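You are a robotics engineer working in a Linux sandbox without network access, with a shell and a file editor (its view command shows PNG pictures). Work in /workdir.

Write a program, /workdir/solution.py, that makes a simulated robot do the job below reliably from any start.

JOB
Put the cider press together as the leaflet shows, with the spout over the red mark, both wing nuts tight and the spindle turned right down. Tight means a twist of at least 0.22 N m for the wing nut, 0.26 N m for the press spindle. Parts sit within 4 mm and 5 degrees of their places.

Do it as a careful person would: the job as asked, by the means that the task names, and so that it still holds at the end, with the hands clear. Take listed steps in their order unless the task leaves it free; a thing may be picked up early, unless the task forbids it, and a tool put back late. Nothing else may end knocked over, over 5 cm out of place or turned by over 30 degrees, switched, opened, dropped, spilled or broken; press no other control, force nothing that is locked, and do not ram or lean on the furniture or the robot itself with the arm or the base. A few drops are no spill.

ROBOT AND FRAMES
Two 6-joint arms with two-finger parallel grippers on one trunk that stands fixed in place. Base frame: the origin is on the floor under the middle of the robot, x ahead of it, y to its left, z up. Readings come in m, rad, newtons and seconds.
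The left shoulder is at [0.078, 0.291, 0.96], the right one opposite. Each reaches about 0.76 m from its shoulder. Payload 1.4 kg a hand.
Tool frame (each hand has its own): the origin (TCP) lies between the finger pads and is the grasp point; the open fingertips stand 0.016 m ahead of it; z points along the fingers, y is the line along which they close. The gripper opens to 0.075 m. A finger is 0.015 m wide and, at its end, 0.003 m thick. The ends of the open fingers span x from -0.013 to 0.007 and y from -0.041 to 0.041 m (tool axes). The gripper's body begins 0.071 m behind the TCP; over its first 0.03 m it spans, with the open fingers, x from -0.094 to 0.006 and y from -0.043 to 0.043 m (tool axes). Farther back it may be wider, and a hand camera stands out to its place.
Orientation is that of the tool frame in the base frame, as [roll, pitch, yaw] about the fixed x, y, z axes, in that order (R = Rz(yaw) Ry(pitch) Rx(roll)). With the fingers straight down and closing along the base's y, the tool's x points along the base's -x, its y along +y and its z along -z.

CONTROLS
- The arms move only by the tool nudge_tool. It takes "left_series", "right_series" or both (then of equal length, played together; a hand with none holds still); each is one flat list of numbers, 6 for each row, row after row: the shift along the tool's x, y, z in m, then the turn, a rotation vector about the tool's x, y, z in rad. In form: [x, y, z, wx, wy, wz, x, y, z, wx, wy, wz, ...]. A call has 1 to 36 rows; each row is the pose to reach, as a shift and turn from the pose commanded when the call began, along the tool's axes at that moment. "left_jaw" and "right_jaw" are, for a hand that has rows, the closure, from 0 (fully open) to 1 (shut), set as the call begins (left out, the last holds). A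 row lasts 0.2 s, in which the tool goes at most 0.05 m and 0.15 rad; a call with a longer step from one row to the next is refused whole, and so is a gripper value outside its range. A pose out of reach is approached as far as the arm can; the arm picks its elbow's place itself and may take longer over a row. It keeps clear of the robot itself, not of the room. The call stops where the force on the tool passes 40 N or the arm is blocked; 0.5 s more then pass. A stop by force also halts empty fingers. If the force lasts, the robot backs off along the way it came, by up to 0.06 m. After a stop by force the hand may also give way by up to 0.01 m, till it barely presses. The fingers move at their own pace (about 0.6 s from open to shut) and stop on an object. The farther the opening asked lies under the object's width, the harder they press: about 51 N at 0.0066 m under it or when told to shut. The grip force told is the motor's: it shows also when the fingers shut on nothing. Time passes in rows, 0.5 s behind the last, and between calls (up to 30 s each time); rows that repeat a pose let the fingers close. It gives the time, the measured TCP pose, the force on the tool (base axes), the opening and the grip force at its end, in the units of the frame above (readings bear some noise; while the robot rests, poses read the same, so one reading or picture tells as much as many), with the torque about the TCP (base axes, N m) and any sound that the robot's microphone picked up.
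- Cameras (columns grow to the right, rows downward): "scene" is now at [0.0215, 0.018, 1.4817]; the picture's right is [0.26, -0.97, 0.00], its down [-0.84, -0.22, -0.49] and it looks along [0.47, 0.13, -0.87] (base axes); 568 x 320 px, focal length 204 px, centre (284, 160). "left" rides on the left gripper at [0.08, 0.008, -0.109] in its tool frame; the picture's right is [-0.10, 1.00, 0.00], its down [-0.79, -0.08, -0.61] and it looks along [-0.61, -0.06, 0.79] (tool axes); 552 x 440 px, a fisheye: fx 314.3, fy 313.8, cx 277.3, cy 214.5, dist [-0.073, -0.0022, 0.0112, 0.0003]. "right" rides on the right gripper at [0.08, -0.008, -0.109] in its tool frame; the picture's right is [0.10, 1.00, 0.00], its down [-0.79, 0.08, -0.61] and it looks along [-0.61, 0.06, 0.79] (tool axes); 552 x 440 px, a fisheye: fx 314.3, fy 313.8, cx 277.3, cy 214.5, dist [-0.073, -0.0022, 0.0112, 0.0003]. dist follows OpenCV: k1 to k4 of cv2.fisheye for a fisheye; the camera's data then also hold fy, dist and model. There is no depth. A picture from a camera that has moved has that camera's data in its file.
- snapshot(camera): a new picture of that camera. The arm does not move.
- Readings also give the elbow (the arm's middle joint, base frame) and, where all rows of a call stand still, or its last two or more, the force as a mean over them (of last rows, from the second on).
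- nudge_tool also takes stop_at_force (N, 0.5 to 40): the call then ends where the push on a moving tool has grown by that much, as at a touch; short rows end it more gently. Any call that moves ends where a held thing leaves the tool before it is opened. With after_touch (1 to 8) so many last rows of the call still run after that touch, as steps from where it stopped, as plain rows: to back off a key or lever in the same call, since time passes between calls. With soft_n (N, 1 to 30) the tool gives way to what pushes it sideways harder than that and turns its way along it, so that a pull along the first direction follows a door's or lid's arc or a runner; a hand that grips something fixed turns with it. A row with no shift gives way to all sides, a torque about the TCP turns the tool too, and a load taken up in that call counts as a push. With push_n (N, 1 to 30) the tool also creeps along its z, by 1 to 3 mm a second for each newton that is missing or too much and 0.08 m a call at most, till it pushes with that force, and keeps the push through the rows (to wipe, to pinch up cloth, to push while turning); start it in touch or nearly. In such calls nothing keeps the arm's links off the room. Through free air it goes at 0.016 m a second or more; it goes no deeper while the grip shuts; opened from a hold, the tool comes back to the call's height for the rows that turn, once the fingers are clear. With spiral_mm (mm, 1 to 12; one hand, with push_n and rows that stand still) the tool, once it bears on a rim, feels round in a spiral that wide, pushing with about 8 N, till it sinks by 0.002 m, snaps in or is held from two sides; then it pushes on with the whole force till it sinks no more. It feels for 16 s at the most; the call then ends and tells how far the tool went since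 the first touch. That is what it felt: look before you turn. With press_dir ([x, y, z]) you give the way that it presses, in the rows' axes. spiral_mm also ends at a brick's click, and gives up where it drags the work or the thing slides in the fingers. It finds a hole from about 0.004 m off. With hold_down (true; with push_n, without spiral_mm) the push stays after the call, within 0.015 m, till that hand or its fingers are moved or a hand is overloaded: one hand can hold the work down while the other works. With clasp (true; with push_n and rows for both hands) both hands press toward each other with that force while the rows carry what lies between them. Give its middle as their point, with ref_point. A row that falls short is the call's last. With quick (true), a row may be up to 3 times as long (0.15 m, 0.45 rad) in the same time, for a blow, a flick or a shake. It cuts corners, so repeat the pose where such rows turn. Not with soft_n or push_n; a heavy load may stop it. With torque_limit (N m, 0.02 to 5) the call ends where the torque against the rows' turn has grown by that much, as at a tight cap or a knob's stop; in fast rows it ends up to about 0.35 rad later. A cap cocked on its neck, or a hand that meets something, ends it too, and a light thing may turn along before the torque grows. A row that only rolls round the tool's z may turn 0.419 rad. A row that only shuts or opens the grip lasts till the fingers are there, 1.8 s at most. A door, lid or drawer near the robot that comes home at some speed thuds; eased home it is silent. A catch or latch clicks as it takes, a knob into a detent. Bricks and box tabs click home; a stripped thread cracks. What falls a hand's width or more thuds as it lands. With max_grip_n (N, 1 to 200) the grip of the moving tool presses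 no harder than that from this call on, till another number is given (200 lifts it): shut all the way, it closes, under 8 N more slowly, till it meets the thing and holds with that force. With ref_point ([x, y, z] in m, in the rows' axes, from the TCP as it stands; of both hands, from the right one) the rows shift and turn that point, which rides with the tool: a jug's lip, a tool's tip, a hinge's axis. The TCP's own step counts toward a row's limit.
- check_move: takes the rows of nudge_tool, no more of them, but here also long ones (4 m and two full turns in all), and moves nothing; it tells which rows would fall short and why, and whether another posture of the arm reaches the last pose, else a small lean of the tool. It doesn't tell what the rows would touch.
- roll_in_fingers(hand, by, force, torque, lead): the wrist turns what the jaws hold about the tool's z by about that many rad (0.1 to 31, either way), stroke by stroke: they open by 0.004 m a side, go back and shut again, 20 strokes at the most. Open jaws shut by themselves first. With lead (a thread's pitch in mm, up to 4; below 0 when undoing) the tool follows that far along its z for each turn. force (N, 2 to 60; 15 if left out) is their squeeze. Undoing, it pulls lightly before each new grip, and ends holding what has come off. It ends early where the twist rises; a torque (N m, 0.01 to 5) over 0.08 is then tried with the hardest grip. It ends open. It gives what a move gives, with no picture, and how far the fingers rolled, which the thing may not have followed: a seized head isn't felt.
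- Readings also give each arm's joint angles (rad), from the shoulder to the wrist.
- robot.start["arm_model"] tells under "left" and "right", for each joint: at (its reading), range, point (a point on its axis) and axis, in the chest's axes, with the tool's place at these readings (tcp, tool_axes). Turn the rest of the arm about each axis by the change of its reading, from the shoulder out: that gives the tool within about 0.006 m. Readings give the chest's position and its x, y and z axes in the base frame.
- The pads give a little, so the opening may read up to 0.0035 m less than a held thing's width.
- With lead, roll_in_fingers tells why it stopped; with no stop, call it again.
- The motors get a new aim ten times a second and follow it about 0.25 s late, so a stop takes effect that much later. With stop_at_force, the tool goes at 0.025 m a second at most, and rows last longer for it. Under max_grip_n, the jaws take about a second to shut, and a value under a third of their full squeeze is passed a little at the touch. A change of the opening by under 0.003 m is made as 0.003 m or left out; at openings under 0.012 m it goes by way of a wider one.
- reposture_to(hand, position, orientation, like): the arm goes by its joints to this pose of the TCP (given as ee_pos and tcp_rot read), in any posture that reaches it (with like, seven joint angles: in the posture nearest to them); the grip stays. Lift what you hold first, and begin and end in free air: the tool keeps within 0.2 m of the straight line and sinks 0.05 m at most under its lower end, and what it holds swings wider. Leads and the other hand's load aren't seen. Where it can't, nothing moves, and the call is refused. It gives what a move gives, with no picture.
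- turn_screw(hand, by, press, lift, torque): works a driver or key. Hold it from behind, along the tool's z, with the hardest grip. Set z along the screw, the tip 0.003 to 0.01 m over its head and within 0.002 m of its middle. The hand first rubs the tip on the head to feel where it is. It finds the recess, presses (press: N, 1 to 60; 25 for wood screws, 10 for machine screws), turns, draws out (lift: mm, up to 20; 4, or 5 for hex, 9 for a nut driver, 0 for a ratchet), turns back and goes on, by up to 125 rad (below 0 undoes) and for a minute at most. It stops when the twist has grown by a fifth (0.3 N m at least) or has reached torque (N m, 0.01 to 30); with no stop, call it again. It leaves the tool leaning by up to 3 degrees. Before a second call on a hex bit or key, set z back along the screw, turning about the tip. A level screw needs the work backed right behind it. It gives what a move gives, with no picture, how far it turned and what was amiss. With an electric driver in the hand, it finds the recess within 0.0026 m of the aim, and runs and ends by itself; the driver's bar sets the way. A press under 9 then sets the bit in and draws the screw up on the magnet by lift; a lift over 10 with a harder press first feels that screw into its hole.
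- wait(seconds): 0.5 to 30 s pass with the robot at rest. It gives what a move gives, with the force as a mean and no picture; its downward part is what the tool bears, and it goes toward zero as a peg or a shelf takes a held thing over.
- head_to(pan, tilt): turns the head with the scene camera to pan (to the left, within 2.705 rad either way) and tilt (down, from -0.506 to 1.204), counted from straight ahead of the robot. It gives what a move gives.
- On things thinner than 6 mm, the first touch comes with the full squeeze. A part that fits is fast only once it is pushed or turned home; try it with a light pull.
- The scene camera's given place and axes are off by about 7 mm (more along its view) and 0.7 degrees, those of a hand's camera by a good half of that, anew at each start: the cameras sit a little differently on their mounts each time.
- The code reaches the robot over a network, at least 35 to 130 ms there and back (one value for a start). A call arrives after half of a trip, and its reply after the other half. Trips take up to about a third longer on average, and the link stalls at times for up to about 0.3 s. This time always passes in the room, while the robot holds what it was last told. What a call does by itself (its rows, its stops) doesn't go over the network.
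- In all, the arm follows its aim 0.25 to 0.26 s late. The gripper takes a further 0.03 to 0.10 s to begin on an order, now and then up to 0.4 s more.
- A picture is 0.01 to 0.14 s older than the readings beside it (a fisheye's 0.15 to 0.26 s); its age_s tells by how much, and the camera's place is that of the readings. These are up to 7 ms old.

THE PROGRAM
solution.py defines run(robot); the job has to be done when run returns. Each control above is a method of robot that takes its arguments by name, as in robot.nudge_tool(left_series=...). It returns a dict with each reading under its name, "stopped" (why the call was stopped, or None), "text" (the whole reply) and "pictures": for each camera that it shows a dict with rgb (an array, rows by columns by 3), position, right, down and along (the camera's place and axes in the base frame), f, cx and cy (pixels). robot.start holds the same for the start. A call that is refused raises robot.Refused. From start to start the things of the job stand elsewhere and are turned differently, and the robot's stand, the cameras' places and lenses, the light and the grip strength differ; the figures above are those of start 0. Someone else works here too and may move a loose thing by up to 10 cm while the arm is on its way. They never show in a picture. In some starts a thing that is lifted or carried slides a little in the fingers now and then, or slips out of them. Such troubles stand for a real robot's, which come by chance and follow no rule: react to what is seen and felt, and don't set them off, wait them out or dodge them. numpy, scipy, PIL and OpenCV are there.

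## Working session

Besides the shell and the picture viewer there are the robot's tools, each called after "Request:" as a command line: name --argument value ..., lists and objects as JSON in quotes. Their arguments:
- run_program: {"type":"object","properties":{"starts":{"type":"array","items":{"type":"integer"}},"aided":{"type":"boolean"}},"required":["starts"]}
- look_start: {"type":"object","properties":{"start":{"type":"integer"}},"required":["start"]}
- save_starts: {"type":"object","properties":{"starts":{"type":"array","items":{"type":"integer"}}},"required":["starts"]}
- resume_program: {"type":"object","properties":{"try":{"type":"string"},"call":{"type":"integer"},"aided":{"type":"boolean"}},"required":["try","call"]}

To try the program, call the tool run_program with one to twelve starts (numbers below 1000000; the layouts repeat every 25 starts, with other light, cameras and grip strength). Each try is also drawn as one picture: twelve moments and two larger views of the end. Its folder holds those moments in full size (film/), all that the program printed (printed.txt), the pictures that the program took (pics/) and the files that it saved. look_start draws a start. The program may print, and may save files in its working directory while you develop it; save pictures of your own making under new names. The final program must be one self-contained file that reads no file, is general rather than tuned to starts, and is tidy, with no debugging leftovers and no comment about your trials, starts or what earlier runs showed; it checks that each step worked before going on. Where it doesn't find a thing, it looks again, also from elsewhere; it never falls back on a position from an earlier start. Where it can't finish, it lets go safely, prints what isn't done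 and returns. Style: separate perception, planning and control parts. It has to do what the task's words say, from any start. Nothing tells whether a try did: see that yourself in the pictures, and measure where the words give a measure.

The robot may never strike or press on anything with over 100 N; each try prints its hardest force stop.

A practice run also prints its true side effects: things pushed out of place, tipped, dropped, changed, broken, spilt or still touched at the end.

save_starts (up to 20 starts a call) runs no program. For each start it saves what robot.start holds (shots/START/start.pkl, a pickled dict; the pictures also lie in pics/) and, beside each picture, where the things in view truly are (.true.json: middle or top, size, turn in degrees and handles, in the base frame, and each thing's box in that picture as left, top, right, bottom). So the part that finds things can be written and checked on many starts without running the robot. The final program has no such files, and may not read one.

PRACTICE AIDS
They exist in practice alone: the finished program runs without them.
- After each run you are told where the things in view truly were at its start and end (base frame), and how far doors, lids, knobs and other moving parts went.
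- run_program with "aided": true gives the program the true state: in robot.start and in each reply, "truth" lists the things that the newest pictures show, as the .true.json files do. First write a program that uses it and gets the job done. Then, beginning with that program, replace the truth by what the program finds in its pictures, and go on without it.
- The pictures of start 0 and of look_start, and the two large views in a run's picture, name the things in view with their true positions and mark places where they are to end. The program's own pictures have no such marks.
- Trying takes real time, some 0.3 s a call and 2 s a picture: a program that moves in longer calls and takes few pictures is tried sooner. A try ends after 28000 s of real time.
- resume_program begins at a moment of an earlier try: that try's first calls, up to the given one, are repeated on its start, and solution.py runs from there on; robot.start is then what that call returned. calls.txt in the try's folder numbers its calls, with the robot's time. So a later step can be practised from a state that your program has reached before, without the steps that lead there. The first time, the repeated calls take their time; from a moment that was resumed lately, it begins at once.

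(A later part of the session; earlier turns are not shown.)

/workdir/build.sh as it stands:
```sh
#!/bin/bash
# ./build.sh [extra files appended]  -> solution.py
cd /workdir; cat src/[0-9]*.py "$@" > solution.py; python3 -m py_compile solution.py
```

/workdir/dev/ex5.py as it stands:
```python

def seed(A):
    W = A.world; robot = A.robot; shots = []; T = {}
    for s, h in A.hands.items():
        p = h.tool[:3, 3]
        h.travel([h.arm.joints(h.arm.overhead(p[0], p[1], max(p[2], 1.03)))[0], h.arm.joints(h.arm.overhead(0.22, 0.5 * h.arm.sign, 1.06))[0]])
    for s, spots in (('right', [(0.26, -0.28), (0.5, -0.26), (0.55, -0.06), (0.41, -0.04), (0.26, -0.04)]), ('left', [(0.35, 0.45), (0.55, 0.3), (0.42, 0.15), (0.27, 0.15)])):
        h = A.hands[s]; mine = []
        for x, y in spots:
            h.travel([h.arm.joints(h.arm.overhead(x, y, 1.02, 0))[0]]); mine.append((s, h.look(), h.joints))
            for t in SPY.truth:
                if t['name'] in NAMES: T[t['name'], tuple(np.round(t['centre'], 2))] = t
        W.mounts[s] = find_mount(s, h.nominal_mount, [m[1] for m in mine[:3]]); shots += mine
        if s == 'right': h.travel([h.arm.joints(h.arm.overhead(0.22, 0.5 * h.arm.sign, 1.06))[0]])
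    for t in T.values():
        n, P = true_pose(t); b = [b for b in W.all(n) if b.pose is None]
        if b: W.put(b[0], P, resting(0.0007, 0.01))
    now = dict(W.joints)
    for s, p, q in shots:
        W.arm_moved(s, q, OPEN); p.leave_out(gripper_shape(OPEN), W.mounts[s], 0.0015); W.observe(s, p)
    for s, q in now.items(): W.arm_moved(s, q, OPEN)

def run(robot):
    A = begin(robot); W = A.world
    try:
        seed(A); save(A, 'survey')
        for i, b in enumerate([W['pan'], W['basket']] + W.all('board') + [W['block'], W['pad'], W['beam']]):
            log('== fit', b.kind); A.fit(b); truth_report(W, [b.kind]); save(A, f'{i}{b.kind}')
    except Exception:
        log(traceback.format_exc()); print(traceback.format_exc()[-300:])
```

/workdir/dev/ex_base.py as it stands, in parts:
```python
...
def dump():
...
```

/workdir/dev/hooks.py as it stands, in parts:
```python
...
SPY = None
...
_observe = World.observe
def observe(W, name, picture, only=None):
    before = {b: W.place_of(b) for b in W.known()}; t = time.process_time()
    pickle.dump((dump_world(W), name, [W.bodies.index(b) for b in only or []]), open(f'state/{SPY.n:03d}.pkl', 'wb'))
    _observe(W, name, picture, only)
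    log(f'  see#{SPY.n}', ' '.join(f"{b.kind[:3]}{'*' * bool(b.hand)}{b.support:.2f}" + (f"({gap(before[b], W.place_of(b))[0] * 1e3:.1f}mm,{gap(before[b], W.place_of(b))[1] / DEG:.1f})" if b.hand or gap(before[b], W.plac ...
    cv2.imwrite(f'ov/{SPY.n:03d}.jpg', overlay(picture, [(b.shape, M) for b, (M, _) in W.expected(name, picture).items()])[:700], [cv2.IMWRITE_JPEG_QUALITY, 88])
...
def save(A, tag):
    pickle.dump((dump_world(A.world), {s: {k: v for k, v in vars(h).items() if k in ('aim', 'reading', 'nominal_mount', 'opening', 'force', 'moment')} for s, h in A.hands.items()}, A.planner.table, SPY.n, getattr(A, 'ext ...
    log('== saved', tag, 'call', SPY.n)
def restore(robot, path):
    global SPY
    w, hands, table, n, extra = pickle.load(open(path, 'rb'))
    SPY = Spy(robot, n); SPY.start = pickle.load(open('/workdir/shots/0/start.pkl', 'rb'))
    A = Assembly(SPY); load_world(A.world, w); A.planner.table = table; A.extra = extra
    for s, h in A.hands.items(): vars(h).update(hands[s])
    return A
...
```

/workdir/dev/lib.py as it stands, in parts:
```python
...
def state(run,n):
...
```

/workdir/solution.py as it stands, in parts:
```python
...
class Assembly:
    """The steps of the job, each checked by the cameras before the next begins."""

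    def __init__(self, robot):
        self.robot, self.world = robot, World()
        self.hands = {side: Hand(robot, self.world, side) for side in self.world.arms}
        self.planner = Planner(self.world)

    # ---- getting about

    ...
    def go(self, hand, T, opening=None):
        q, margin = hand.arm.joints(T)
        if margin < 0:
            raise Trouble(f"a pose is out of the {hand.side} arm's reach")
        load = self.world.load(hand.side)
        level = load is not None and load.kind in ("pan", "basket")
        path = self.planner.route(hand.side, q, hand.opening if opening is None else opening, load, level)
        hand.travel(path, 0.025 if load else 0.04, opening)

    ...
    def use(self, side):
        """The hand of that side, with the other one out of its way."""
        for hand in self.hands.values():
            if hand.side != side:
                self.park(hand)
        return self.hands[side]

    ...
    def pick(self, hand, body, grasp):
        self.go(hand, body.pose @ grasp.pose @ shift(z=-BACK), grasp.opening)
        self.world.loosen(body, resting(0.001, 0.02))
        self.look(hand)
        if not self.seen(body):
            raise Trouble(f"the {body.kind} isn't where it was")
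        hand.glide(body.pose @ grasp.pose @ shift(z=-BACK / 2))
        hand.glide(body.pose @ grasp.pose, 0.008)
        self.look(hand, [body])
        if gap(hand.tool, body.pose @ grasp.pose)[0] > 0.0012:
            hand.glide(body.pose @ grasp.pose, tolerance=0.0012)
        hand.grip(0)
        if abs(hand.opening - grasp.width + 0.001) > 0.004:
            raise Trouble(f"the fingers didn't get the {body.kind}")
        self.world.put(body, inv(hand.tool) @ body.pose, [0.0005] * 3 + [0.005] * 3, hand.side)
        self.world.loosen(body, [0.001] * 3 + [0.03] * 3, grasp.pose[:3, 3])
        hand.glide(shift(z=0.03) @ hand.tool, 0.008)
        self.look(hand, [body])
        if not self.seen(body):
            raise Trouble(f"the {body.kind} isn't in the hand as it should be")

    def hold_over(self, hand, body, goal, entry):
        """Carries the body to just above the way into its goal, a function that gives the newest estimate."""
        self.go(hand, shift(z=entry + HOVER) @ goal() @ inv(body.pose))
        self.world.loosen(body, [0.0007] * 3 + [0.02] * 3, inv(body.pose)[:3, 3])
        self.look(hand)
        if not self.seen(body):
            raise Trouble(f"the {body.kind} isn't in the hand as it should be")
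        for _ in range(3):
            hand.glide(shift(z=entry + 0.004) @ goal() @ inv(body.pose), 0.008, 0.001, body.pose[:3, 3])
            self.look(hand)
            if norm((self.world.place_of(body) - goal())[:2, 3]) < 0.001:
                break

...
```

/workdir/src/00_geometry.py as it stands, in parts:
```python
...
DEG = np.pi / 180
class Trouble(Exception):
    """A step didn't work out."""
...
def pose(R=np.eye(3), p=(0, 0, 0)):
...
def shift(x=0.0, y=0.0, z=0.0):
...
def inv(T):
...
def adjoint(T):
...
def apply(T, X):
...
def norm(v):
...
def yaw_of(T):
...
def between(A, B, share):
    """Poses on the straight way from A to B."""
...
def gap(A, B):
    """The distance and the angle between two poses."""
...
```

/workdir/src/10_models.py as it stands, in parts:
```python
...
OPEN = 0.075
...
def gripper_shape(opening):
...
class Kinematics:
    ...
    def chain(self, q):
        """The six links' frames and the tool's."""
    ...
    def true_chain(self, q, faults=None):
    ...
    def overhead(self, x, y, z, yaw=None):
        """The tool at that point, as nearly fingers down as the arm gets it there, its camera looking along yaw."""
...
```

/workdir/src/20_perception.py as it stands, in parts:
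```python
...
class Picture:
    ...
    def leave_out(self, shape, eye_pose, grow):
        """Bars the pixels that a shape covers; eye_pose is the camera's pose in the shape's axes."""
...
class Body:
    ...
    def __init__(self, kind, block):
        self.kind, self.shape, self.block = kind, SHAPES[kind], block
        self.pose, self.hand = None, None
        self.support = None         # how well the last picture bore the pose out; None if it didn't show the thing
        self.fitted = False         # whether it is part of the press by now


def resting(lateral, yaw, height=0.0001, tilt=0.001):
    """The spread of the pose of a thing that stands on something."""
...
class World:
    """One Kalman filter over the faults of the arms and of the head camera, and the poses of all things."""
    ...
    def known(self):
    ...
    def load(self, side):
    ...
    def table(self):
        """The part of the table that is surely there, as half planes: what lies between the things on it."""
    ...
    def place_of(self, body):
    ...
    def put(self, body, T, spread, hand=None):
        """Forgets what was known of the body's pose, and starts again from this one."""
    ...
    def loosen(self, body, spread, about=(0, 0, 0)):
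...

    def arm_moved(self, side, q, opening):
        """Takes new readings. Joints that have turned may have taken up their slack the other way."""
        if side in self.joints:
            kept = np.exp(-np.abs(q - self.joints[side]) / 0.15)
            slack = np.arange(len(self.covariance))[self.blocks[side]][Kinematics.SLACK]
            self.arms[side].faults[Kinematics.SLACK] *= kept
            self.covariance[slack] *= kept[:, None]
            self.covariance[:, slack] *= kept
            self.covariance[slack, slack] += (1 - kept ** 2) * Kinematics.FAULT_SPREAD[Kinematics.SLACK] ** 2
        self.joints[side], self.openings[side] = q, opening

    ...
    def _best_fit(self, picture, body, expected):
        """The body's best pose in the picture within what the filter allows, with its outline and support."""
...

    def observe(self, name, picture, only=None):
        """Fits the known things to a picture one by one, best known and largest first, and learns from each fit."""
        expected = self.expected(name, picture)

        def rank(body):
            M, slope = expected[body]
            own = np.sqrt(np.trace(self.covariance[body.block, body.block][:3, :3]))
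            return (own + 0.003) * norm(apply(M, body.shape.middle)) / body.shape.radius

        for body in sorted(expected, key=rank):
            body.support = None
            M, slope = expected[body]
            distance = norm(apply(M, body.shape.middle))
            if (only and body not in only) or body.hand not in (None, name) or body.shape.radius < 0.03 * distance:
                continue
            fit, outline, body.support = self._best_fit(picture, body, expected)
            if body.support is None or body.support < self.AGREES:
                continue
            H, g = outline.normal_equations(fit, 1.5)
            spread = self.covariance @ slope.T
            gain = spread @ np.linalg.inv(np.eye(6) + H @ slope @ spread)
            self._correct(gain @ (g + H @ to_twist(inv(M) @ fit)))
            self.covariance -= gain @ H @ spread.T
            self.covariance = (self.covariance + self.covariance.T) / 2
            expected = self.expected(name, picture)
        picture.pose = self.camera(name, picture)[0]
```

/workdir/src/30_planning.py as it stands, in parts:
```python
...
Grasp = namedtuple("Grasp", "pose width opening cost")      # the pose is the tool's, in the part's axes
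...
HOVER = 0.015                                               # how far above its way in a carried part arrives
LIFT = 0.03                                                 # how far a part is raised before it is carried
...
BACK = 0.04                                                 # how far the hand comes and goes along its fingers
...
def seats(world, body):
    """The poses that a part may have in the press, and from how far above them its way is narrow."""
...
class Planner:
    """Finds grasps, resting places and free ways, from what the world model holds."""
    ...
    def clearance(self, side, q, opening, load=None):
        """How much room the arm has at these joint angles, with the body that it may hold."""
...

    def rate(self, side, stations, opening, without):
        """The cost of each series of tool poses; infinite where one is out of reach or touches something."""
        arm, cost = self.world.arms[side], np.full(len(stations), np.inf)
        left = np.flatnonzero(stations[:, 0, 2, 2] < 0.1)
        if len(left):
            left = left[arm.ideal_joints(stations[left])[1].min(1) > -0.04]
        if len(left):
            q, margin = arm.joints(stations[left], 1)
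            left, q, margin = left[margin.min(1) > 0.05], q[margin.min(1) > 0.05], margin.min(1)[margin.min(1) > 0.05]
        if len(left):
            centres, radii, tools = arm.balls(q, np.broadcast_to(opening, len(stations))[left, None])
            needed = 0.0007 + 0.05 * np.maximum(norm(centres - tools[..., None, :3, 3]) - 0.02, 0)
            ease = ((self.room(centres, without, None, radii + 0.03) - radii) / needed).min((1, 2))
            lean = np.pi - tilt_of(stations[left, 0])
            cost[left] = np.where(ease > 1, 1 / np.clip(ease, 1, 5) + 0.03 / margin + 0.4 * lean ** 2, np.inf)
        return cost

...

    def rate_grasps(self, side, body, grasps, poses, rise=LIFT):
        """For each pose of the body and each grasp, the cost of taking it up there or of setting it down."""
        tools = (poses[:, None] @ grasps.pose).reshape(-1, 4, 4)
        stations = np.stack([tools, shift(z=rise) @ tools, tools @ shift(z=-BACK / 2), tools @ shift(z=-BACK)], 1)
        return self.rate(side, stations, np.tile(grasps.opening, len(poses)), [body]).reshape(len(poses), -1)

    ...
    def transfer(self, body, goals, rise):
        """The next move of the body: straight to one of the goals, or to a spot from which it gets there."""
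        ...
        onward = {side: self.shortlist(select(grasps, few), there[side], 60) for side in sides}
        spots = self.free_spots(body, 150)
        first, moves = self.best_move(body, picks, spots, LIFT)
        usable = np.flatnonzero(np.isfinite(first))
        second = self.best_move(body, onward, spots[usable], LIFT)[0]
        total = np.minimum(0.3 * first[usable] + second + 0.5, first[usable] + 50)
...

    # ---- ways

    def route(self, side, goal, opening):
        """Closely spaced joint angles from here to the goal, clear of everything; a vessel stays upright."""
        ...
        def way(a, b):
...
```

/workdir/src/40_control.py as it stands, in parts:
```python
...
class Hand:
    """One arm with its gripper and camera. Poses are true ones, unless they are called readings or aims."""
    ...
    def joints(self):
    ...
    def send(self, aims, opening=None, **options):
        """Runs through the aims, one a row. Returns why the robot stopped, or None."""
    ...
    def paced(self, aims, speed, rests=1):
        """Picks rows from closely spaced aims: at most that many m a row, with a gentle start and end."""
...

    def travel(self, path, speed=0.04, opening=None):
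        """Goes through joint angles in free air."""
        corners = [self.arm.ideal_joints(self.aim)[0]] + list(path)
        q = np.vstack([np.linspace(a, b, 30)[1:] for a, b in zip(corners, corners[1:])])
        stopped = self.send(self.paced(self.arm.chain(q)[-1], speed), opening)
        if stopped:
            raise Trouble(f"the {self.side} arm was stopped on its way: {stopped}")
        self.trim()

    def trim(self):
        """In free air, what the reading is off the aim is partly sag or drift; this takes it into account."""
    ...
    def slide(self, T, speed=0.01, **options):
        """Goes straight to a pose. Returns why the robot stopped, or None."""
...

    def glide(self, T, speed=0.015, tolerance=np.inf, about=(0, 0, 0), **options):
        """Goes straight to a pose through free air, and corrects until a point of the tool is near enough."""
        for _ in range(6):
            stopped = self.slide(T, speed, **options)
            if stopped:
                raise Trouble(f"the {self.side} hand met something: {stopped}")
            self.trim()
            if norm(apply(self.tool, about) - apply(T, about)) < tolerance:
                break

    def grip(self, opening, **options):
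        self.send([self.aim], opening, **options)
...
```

View /workdir/view/a.png

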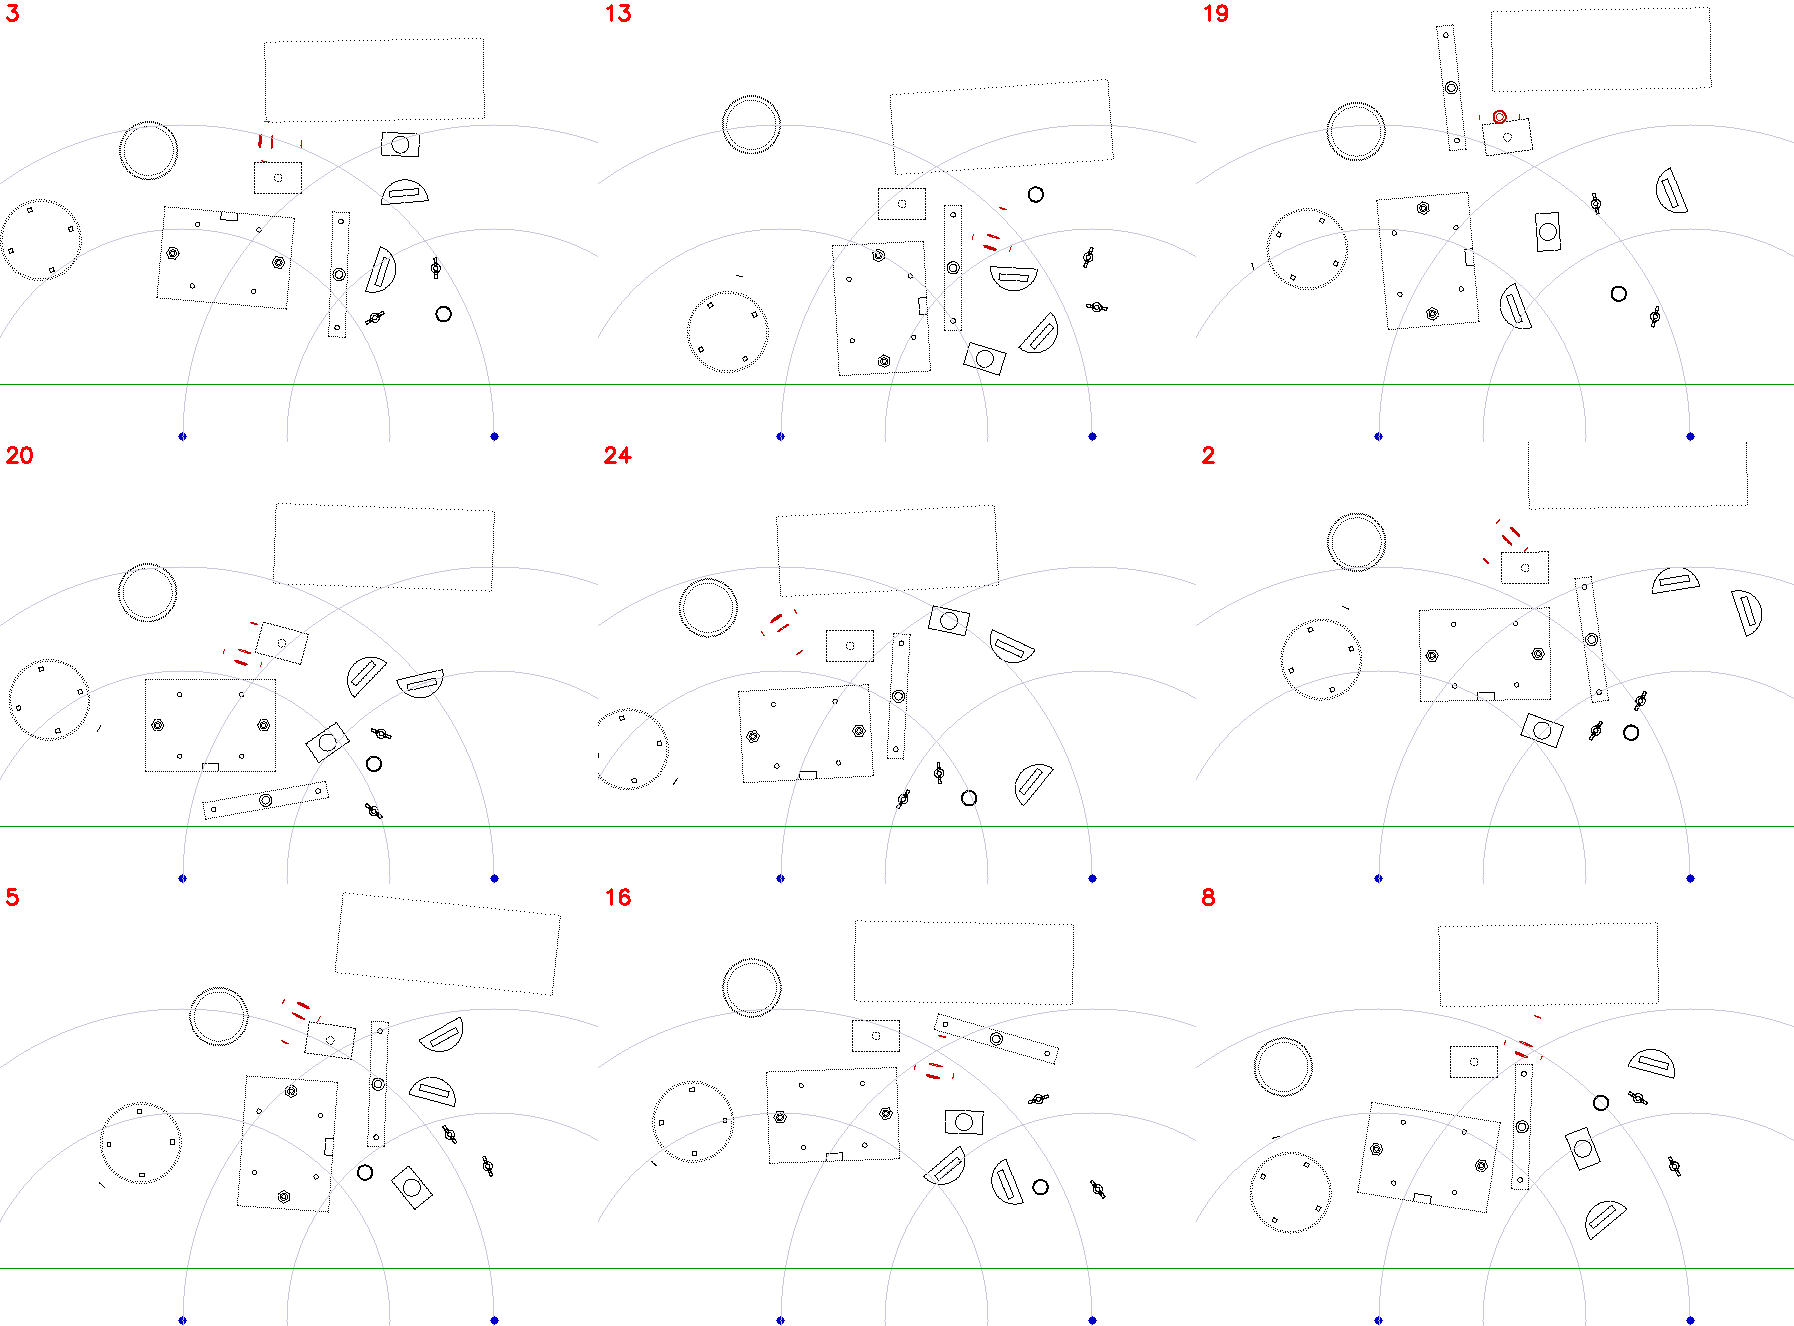

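```bash
cd /workdir && python3 - <<'E'
s=open('src/20_perception.py').read()
s=s.replace('''    def arm_moved(self''','''    def shake(self, body, spread):
        """Allows for a shift of the body; the parts of the press shift together."""
        slope = np.zeros((len(self.covariance), 6))
        for other in self.known():
            if other is body or (other.fitted and body.fitted):
                slope[other.block] = adjoint(inv(other.pose) @ body.pose)
        self.covariance += slope @ np.diag(np.square(spread)) @ slope.T

    def arm_moved(self''')
old=s[s.index("    def observe(self"):]
new='''    def _doubt(self, picture, body, expected):
        """Allows for a larger shift of the body if the picture fits clearly better that way."""
        near = self._best_fit(picture, body, expected)[2]
        kept = self.covariance.copy()
        if body.hand:
            self.loosen(body, [0.003] * 3 + [0.12] * 3, inv(body.pose)[:3, 3])
        else:
            self.shake(body, resting(0.005, 0.002 / body.shape.radius + 0.02))
        wide = self._best_fit(picture, body, expected)[2]
        if near is None or wide is None or wide < max(near + 0.07, self.AGREES):
            self.covariance = kept

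    def observe(self, name, picture, doubted=()):
        """Fits the known things to a picture one by one, best known and largest first, and learns from each fit."""
        expected = self.expected(name, picture)
        for body in doubted:
            self._doubt(picture, body, expected)

        def rank(body):
            M, slope = expected[body]
            own = np.sqrt(np.trace(self.covariance[body.block, body.block][:3, :3]))
            return (own + 0.003) * norm(apply(M, body.shape.middle)) / body.shape.radius

        for body in sorted(expected, key=rank):
            body.support = None
            M, slope = expected[body]
            if body.hand not in (None, name) or body.shape.radius < 0.03 * norm(apply(M, body.shape.middle)):
                continue
'''+old[old.index("            fit, outline, body.support"):]
s=s.replace(old,new)
s=s.replace("self.fitted = False         #","self.fitted = kind == \"frame\"   #")
open('src/20_perception.py','w').write(s)

s=open('src/30_planning.py').read()
s=s.replace("def rate(self, side, stations, opening, without):","def rate(self, side, stations, opening, without, least_ease=1.0):")
s=s.replace("np.where(ease > 1, 1 / np.clip(ease, 1, 5) + 0.03 / margin","np.where(ease > least_ease, 1 / np.minimum(ease, 5) + 0.03 / margin")
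s=s.replace("            left, q, margin = left[margin.min(1) > 0.05], q[margin.min(1) > 0.05], margin.min(1)[margin.min(1) > 0.05]",
"            reached = margin.min(1) > 0.06 * least_ease\n            left, q, margin = left[reached], q[reached], margin.min(1)[reached]")
s=s.replace("def rate_grasps(self, side, body, grasps, poses, rise=LIFT):","def rate_grasps(self, side, body, grasps, poses, rise=LIFT, least_ease=1.0):")
s=s.replace("        return self.rate(side, stations, np.tile(grasps.opening, len(poses)), [body]).reshape(len(poses), -1)",
"        cost = self.rate(side, stations, np.tile(grasps.opening, len(poses)), [body], least_ease)\n        return cost.reshape(len(poses), -1)")
s=s.replace('''    # ---- ways
''','''    def best_place(self, body, grasp, poses, rise):
        """Which of the poses suits the body as it now sits in the hand; None if the hand gets it to none."""
        held = Grasp(*(np.array([field]) for field in grasp._replace(pose=inv(body.pose))))
        cost = self.rate_grasps(body.hand, body, held, poses, rise, 0.2)[:, 0]
        return cost.argmin() if np.isfinite(cost).any() else None

    # ---- ways
''')
open('src/30_planning.py','w').write(s)

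s=open('src/40_control.py').read()
old=s[s.index("    def travel("):s.index("    def trim(")]
s=s.replace(old,'''    def travel(self, path, speed=0.04, opening=None):
        """Goes through closely spaced joint angles in free air."""
        stopped = self.send(self.paced(self.arm.chain(path)[-1], speed), opening)
        if stopped:
            raise Trouble(f"the {self.side} arm was stopped on its way: {stopped}")
        self.trim()

''')
old=s[s.index("    def glide("):s.index("    def grip(")]
s=s.replace(old,'''    def glide(self, T, speed=0.015, tolerance=np.inf, about=(0, 0, 0), **options):
        """Goes straight to a pose through free air, and corrects until a point of the tool is near enough."""
        for _ in range(3):
            stopped = self.slide(T, speed, **options)
            if stopped:
                raise Trouble(f"the {self.side} hand met something: {stopped}")
            self.trim()
            if norm(apply(self.tool, about) - apply(T, about)) < tolerance:
                break

''')
open('src/40_control.py','w').write(s)
E
cat > src/50_job.py <<'E'


# ======================================================================== the job

class Assembly:
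    """The steps of the job, each checked by the cameras before the next begins."""

    def __init__(self, robot):
        self.robot, self.world = robot, World()
        self.hands = {side: Hand(robot, self.world, side) for side in self.world.arms}
        self.planner = Planner(self.world)

    # ---- getting about

    def look(self, hand, *doubted):
        picture = hand.look()
        picture.leave_out(gripper_shape(hand.opening), self.world.mounts[hand.side], 0.0015)
        self.world.observe(hand.side, picture, doubted)
        return picture

    def go(self, hand, T, opening=None):
        q, margin = hand.arm.joints(T)
        if margin < 0:
            raise Trouble(f"a pose is out of the {hand.side} arm's reach")
        path = self.planner.route(hand.side, q, hand.opening if opening is None else opening)
        hand.travel(path, 0.025 if self.world.load(hand.side) else 0.04, opening)

    def park(self, hand):
        T = hand.arm.overhead(0.22, 0.5 * hand.arm.sign, 1.06)
        if gap(hand.tool, T)[0] > 0.05:
            self.go(hand, T, OPEN)

    def use(self, side):
        """The hand of that side, with the other one out of its way."""
        for hand in self.hands.values():
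            if hand.side != side:
                self.park(hand)
        return self.hands[side]

    # ---- taking and placing

    def seen(self, body):
        return body.support is not None and body.support >= World.AGREES

    def pick(self, hand, body, grasp):
        self.go(hand, body.pose @ grasp.pose @ shift(z=-BACK), grasp.opening)
        self.world.loosen(body, resting(0.001, 0.02))
        self.look(hand, body)
        if not self.seen(body):
            raise Trouble(f"the {body.kind} isn't where it was")
        hand.glide(body.pose @ grasp.pose @ shift(z=-BACK / 2))
        hand.glide(body.pose @ grasp.pose, 0.008)
        self.look(hand, body)
        if gap(hand.tool, body.pose @ grasp.pose)[0] > 0.0015:
            hand.glide(body.pose @ grasp.pose, tolerance=0.0015)
        hand.grip(0)
        if abs(hand.opening - grasp.width + 0.001) > 0.004:
            raise Trouble(f"the fingers didn't get the {body.kind}")
        body.fitted = False
        self.world.put(body, inv(hand.tool) @ body.pose, [0.0005] * 3 + [0.005] * 3, hand.side)
        self.world.loosen(body, [0.001] * 3 + [0.03] * 3, grasp.pose[:3, 3])
        hand.glide(shift(z=LIFT) @ hand.tool, 0.008)
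        self.check_load(hand, body)

    def check_load(self, hand, body, *doubted):
        self.look(hand, body, *doubted)
        if not self.seen(body):
            raise Trouble(f"the {body.kind} isn't in the hand as it should be")

    def hold_over(self, hand, body, goal, entry):
        """Carries the body to just above the way into its goal, a function that gives the newest estimate."""
        self.go(hand, shift(z=entry + HOVER) @ goal() @ inv(body.pose))
        self.world.loosen(body, [0.0007] * 3 + [0.02] * 3, inv(body.pose)[:3, 3])
        self.check_load(hand, body, self.world["frame"])
        for _ in range(3):
            hand.glide(shift(z=entry + 0.004) @ goal() @ inv(body.pose), 0.008, 0.001, body.pose[:3, 3])
            self.check_load(hand, body)
            if norm((self.world.place_of(body) - goal())[:2, 3]) < 0.001:
                break

    def let_go(self, hand, body, grasp):
        self.world.put(body, self.world.place_of(body), [0.0012] * 3 + [0.015] * 3)
        self.world.shake(self.world["frame"], resting(0.001, 0.01))
        hand.grip(grasp.opening)
        hand.glide(hand.tool @ shift(z=-BACK), 0.012)
        self.look(hand, self.world["frame"], body)

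    def set_down(self, hand, body, grasp, goal, entry):
        self.hold_over(hand, body, goal, entry)
        hand.slide(shift(z=-0.001) @ goal() @ inv(body.pose), 0.005)
        self.let_go(hand, body, grasp)

    def fit(self, body):
        for _ in range(4):
            goals, entry = seats(self.world, body)
            move = self.planner.transfer(body, goals, entry + HOVER)
            hand = self.use(move.side)
            self.pick(hand, body, move.grasp)
            index = self.planner.best_place(body, move.grasp, goals, entry + HOVER) if move.final else None
            if index is not None:
                self.set_down(hand, body, move.grasp, lambda: seats(self.world, body)[0][index], entry)
                body.fitted = True
                return
            self.set_down(hand, body, move.grasp, lambda: move.goal, 0.0)
E
python3 - <<'E'
s=open('/workdir/dev/hooks.py').read()
s=s.replace("def observe(W, name, picture, only=None):","def observe(W, name, picture, only=()):")
s=s.replace("A.planner.table, SPY.n","A.world.ground, SPY.n").replace("A.planner.table = table","A.world.ground = table")
open('/workdir/dev/hooks.py','w').write(s)
s=open('/workdir/dev/ex5.py').read()
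s=s.replace("def seed(A):","def joint_way(h, *tools):\n    c = [h.joints] + [h.arm.joints(T)[0] for T in tools]\n    h.travel(np.vstack([np.linspace(a, b, 30)[1:] for a, b in zip(c, c[1:])]))\ndef seed(A):")
s=s.replace("h.travel([h.arm.joints(h.arm.overhead(p[0], p[1], max(p[2], 1.03)))[0], h.arm.joints(h.arm.overhead(0.22, 0.5 * h.arm.sign, 1.06))[0]])","joint_way(h, h.arm.overhead(p[0], p[1], max(p[2], 1.03)), h.arm.overhead(0.22, 0.5 * h.arm.sign, 1.06))")
s=s.replace("h.travel([h.arm.joints(h.arm.overhead(x, y, 1.02, 0))[0]])","joint_way(h, h.arm.overhead(x, y, 1.02, 0))").replace("h.travel([h.arm.joints(h.arm.overhead(0.22, 0.5 * h.arm.sign, 1.06))[0]])","joint_way(h, h.arm.overhead(0.22, 0.5 * h.arm.sign, 1.06))")
s=s.replace("    now = dict(W.joints)","    pickle.dump(list(T.values()), open('truth.pkl', 'wb')); W.table()\n    now = dict(W.joints)")
a=s.index('def run(')
open('/workdir/dev/seed.py','w').write(s[:a]); open('/workdir/dev/ex5.py','w').write('\n'+s[a:])
E
sed -i '1i import os\nos.environ["OMP_NUM_THREADS"] = os.environ["OPENBLAS_NUM_THREADS"] = "1"' /dev/null; ./build.sh dev/hooks.py dev/seed.py dev/ex5.py
```

```text
sed: couldn't edit /dev/null: not a regular file
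```

Request:
run_program --starts '[0,9,10,11]' --aided true

```text
start 0: the program ran to its end; ended at 48 s after 29 calls; force stops 0; side effects: cider pan is still touched; picture: runs/011_start0/film.png
truly, at the start (base frame, m): press frame middle [0.294, 0.11, 0.844], turned 180.0 degrees; juice pan middle [0.302, 0.341, 0.752], turned -8.0 degrees; basket of apple pulp middle [0.606, 0.355, 0.785], turned 15.0 degrees; half-round board middle [0.253, -0.183, 0.756], turned 44.0 degrees; half-round board middle [0.461, -0.299, 0.756], turned 180.0 degrees; press block middle [0.474, -0.029, 0.751], turned -5.0 degrees; thrust pad middle [0.49, -0.231, 0.751], turned -33.0 degrees; cross beam middle [0.308, -0.029, 0.749], turned -9.0 degrees; wing nut middle [0.341, -0.313, 0.75], turned -33.0 degrees; wing nut middle [0.382, -0.246, 0.75], turned 178.0 degrees; press spindle middle [0.541, 0.179, 0.787], turned -96.0 degrees; spindle rest middle [0.541, 0.179, 0.757], turned -96.0 degrees
truly, at the end (base frame, m): press frame middle [0.294, 0.11, 0.844], turned 180.0 degrees; juice pan middle [0.303, 0.34, 0.778], turned -9.0 degrees; basket of apple pulp middle [0.606, 0.355, 0.785], turned 15.0 degrees; half-round board middle [0.253, -0.183, 0.756], turned 44.0 degrees; half-round board middle [0.461, -0.299, 0.756], turned 180.0 degrees; press block middle [0.474, -0.029, 0.751], turned -5.0 degrees; thrust pad middle [0.49, -0.231, 0.751], turned -33.0 degrees; cross beam middle [0.308, -0.029, 0.749], turned -9.0 degrees; wing nut middle [0.341, -0.313, 0.75], turned -33.0 degrees; wing nut middle [0.382, -0.246, 0.75], turned 178.0 degrees; press spindle middle [0.541, 0.179, 0.787], turned -96.0 degrees; spindle rest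 middle [0.541, 0.179, 0.757], turned -96.0 degrees
^^^^^^^^^^^^^^^^^^^^^^^^^^
  File "solution.py", line 1241, in go
    path = self.planner.route(hand.side, q, hand.opening if opening is None else opening)
  File "solution.py", line 1112, in route
    raise Trouble(f"no free way for the {side} arm")
<run_path>.Trouble: no free way for the left arm

start 9: the program ran to its end; ended at 50 s after 29 calls; force stops 0; side effects: cider pan is still touched; picture: runs/011_start9/film.png
truly, at the start (base frame, m): press frame middle [0.386, 0.227, 0.844], turned -86.0 degrees; juice pan middle [0.404, 0.579, 0.752], turned -143.0 degrees; basket of apple pulp middle [0.639, 0.429, 0.785], turned -125.0 degrees; half-round board middle [0.27, -0.171, 0.756], turned -107.0 degrees; half-round board middle [0.432, -0.1, 0.756], turned -167.0 degrees; press block middle [0.589, -0.065, 0.751], turned -178.0 degrees; thrust pad middle [0.247, -0.006, 0.751], turned -142.0 degrees; cross beam middle [0.416, 0.007, 0.749], turned 4.0 degrees; wing nut middle [0.477, -0.267, 0.75], turned 103.0 degrees; wing nut middle [0.329, -0.081, 0.75], turned -110.0 degrees; press spindle middle [0.596, 0.034, 0.751], turned 78.0 degrees; spindle rest middle [0.558, 0.115, 0.757], turned -90.0 degrees
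truly, at the end (base frame, m): press frame middle [0.386, 0.227, 0.844], turned -86.0 degrees; juice pan middle [0.414, 0.579, 0.774], turned -149.0 degrees; basket of apple pulp middle [0.639, 0.429, 0.785], turned -125.0 degrees; half-round board middle [0.27, -0.171, 0.756], turned -107.0 degrees; half-round board middle [0.432, -0.1, 0.756], turned -167.0 degrees; press block middle [0.589, -0.065, 0.751], turned -178.0 degrees; thrust pad middle [0.247, -0.006, 0.751], turned -142.0 degrees; cross beam middle [0.416, 0.007, 0.749], turned 4.0 degrees; wing nut middle [0.477, -0.267, 0.75], turned 103.0 degrees; wing nut middle [0.329, -0.081, 0.75], turned -110.0 degrees; press spindle middle [0.596, 0.034, 0.751], turned 78.0 degrees; spindle rest middle [0.558, 0.115, 0.757], turned -90.0 degrees
^^^^^^^^^^^^^^^^^^^^^^^^^^
  File "solution.py", line 1241, in go
    path = self.planner.route(hand.side, q, hand.opening if opening is None else opening)
  File "solution.py", line 1112, in route
    raise Trouble(f"no free way for the {side} arm")
<run_path>.Trouble: no free way for the left arm

start 10: the program ran to its end; ended at 50 s after 29 calls; force stops 0; side effects: cider pan is still touched; picture: runs/011_start10/film.png
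truly, at the start (base frame, m): press frame middle [0.455, 0.195, 0.844], turned -90.0 degrees; juice pan middle [0.419, 0.463, 0.752], turned 119.0 degrees; basket of apple pulp middle [0.663, 0.314, 0.785], turned -61.0 degrees; half-round board middle [0.319, -0.073, 0.756], turned -149.0 degrees; half-round board middle [0.308, 0.091, 0.756], turned -113.0 degrees; press block middle [0.471, -0.086, 0.751], turned -106.0 degrees; thrust pad middle [0.481, -0.268, 0.751], turned -72.0 degrees; cross beam middle [0.554, 0.033, 0.749], turned 177.0 degrees; wing nut middle [0.332, -0.24, 0.75], turned 76.0 degrees; wing nut middle [0.527, -0.161, 0.75], turned -57.0 degrees; press spindle middle [0.655, -0.05, 0.751], turned 97.0 degrees; spindle rest middle [0.608, 0.115, 0.757], turned -90.0 degrees
truly, at the end (base frame, m): press frame middle [0.455, 0.195, 0.844], turned -90.0 degrees; juice pan middle [0.408, 0.467, 0.776], turned 124.0 degrees; basket of apple pulp middle [0.663, 0.314, 0.785], turned -61.0 degrees; half-round board middle [0.319, -0.073, 0.756], turned -149.0 degrees; half-round board middle [0.308, 0.091, 0.756], turned -113.0 degrees; press block middle [0.471, -0.086, 0.751], turned -106.0 degrees; thrust pad middle [0.481, -0.268, 0.751], turned -72.0 degrees; cross beam middle [0.554, 0.033, 0.749], turned 177.0 degrees; wing nut middle [0.332, -0.24, 0.75], turned 76.0 degrees; wing nut middle [0.527, -0.161, 0.75], turned -57.0 degrees; press spindle middle [0.655, -0.05, 0.751], turned 97.0 degrees; spindle rest middle [0.608, 0.115, 0.757], turned -90.0 degrees
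^^^^^^^^^^^^^^^^^^^^^^^^^^
  File "solution.py", line 1241, in go
    path = self.planner.route(hand.side, q, hand.opening if opening is None else opening)
  File "solution.py", line 1112, in route
    raise Trouble(f"no free way for the {side} arm")
<run_path>.Trouble: no free way for the left arm

start 11: the program ran to its end; ended at 51 s after 31 calls; force stops 0; side effects: cider pan is still touched; picture: runs/011_start11/film.png
truly, at the start (base frame, m): press frame middle [0.49, 0.092, 0.844], turned -93.0 degrees; juice pan middle [0.373, 0.41, 0.752], turned -19.0 degrees; basket of apple pulp middle [0.57, 0.326, 0.785], turned 12.0 degrees; half-round board middle [0.518, -0.335, 0.756], turned -172.0 degrees; half-round board middle [0.334, -0.079, 0.756], turned -67.0 degrees; press block middle [0.335, 0.033, 0.751], turned 99.0 degrees; thrust pad middle [0.346, -0.282, 0.751], turned 94.0 degrees; cross beam middle [0.526, -0.106, 0.749], turned 169.0 degrees; wing nut middle [0.507, -0.256, 0.75], turned 44.0 degrees; wing nut middle [0.67, -0.324, 0.75], turned -42.0 degrees; press spindle middle [0.685, 0.095, 0.751], turned 96.0 degrees; spindle rest middle [0.676, 0.038, 0.757], turned -94.0 degrees
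truly, at the end (base frame, m): press frame middle [0.49, 0.092, 0.844], turned -93.0 degrees; juice pan middle [0.374, 0.406, 0.776], turned -21.0 degrees; basket of apple pulp middle [0.57, 0.326, 0.785], turned 12.0 degrees; half-round board middle [0.518, -0.335, 0.756], turned -172.0 degrees; half-round board middle [0.334, -0.079, 0.756], turned -67.0 degrees; press block middle [0.335, 0.033, 0.751], turned 99.0 degrees; thrust pad middle [0.346, -0.282, 0.751], turned 94.0 degrees; cross beam middle [0.526, -0.106, 0.749], turned 169.0 degrees; wing nut middle [0.507, -0.256, 0.75], turned 44.0 degrees; wing nut middle [0.67, -0.324, 0.75], turned -42.0 degrees; press spindle middle [0.685, 0.095, 0.751], turned 96.0 degrees; spindle rest middle [0.676, 0.038, 0.757], turned -94.0 degrees
^^^^^^^^^^^^^^^^^^^^^^^^^^
  File "solution.py", line 1241, in go
    path = self.planner.route(hand.side, q, hand.opening if opening is None else opening)
  File "solution.py", line 1112, in route
    raise Trouble(f"no free way for the {side} arm")
<run_path>.Trouble: no free way for the left arm
```

```bash
cd /workdir && cat > dev/q.py <<'E'
exec(open('/workdir/dev/lib.py').read())
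W=state('011_start0',29); P=Planner(W); b=W['pan']; arm=W.arms['left']
goals,e=seats(W,b); q,m=arm.joints(shift(z=e+HOVER)@goals[0]@inv(b.pose)); print(q,m,W.joints['left'],yaw_of(W.place_of(b))/DEG,yaw_of(goals[0])/DEG)
A,B=arm.true_chain(np.array([W.joints['left'],q]))[-1]@b.pose
qq,mm=arm.joints(between(A,B,np.linspace(0,1,12))@inv(b.pose),2); print(np.c_[qq,mm,P.clearance('left',qq,0.002,b)])
E
python3 dev/q.py
```

```text
[ 0.403  0.167  2.437  0.701  0.921 -1.828] 0.23084182054031066 [0.176 0.295 2.406 0.152 2.135 0.89 ] -8.297816001917647 179.56107180601288
[[ 0.177  0.295  2.406  0.151  2.135  0.89   0.648  0.025]
 [ 0.287  0.21   2.531  0.023  2.071  0.717  0.523  0.027]
 [ 0.385  0.128  2.642 -0.083  1.991  0.545  0.412 -0.001]
 [ 0.467  0.049  2.738 -0.164  1.891  0.371  0.316 -0.031]
 [ 0.525 -0.027  2.816 -0.215  1.769  0.189  0.238 -0.051]
 [ 0.554 -0.098  2.873 -0.227  1.622 -0.009  0.181 -0.059]
 [ 0.551 -0.153  2.902 -0.194  1.455 -0.229  0.152 -0.054]
 [ 0.52  -0.18   2.895 -0.11   1.277 -0.483  0.159 -0.038]
 [ 0.474 -0.16   2.845  0.031  1.111 -0.779  0.209 -0.01 ]
 [ 0.43  -0.087  2.746  0.226  0.986 -1.118  0.308 -0.001]
 [ 0.405  0.029  2.607  0.459  0.922 -1.48   0.447  0.001]
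 [ 0.404  0.167  2.437  0.701  0.922 -1.828  0.231  0.006]]
```

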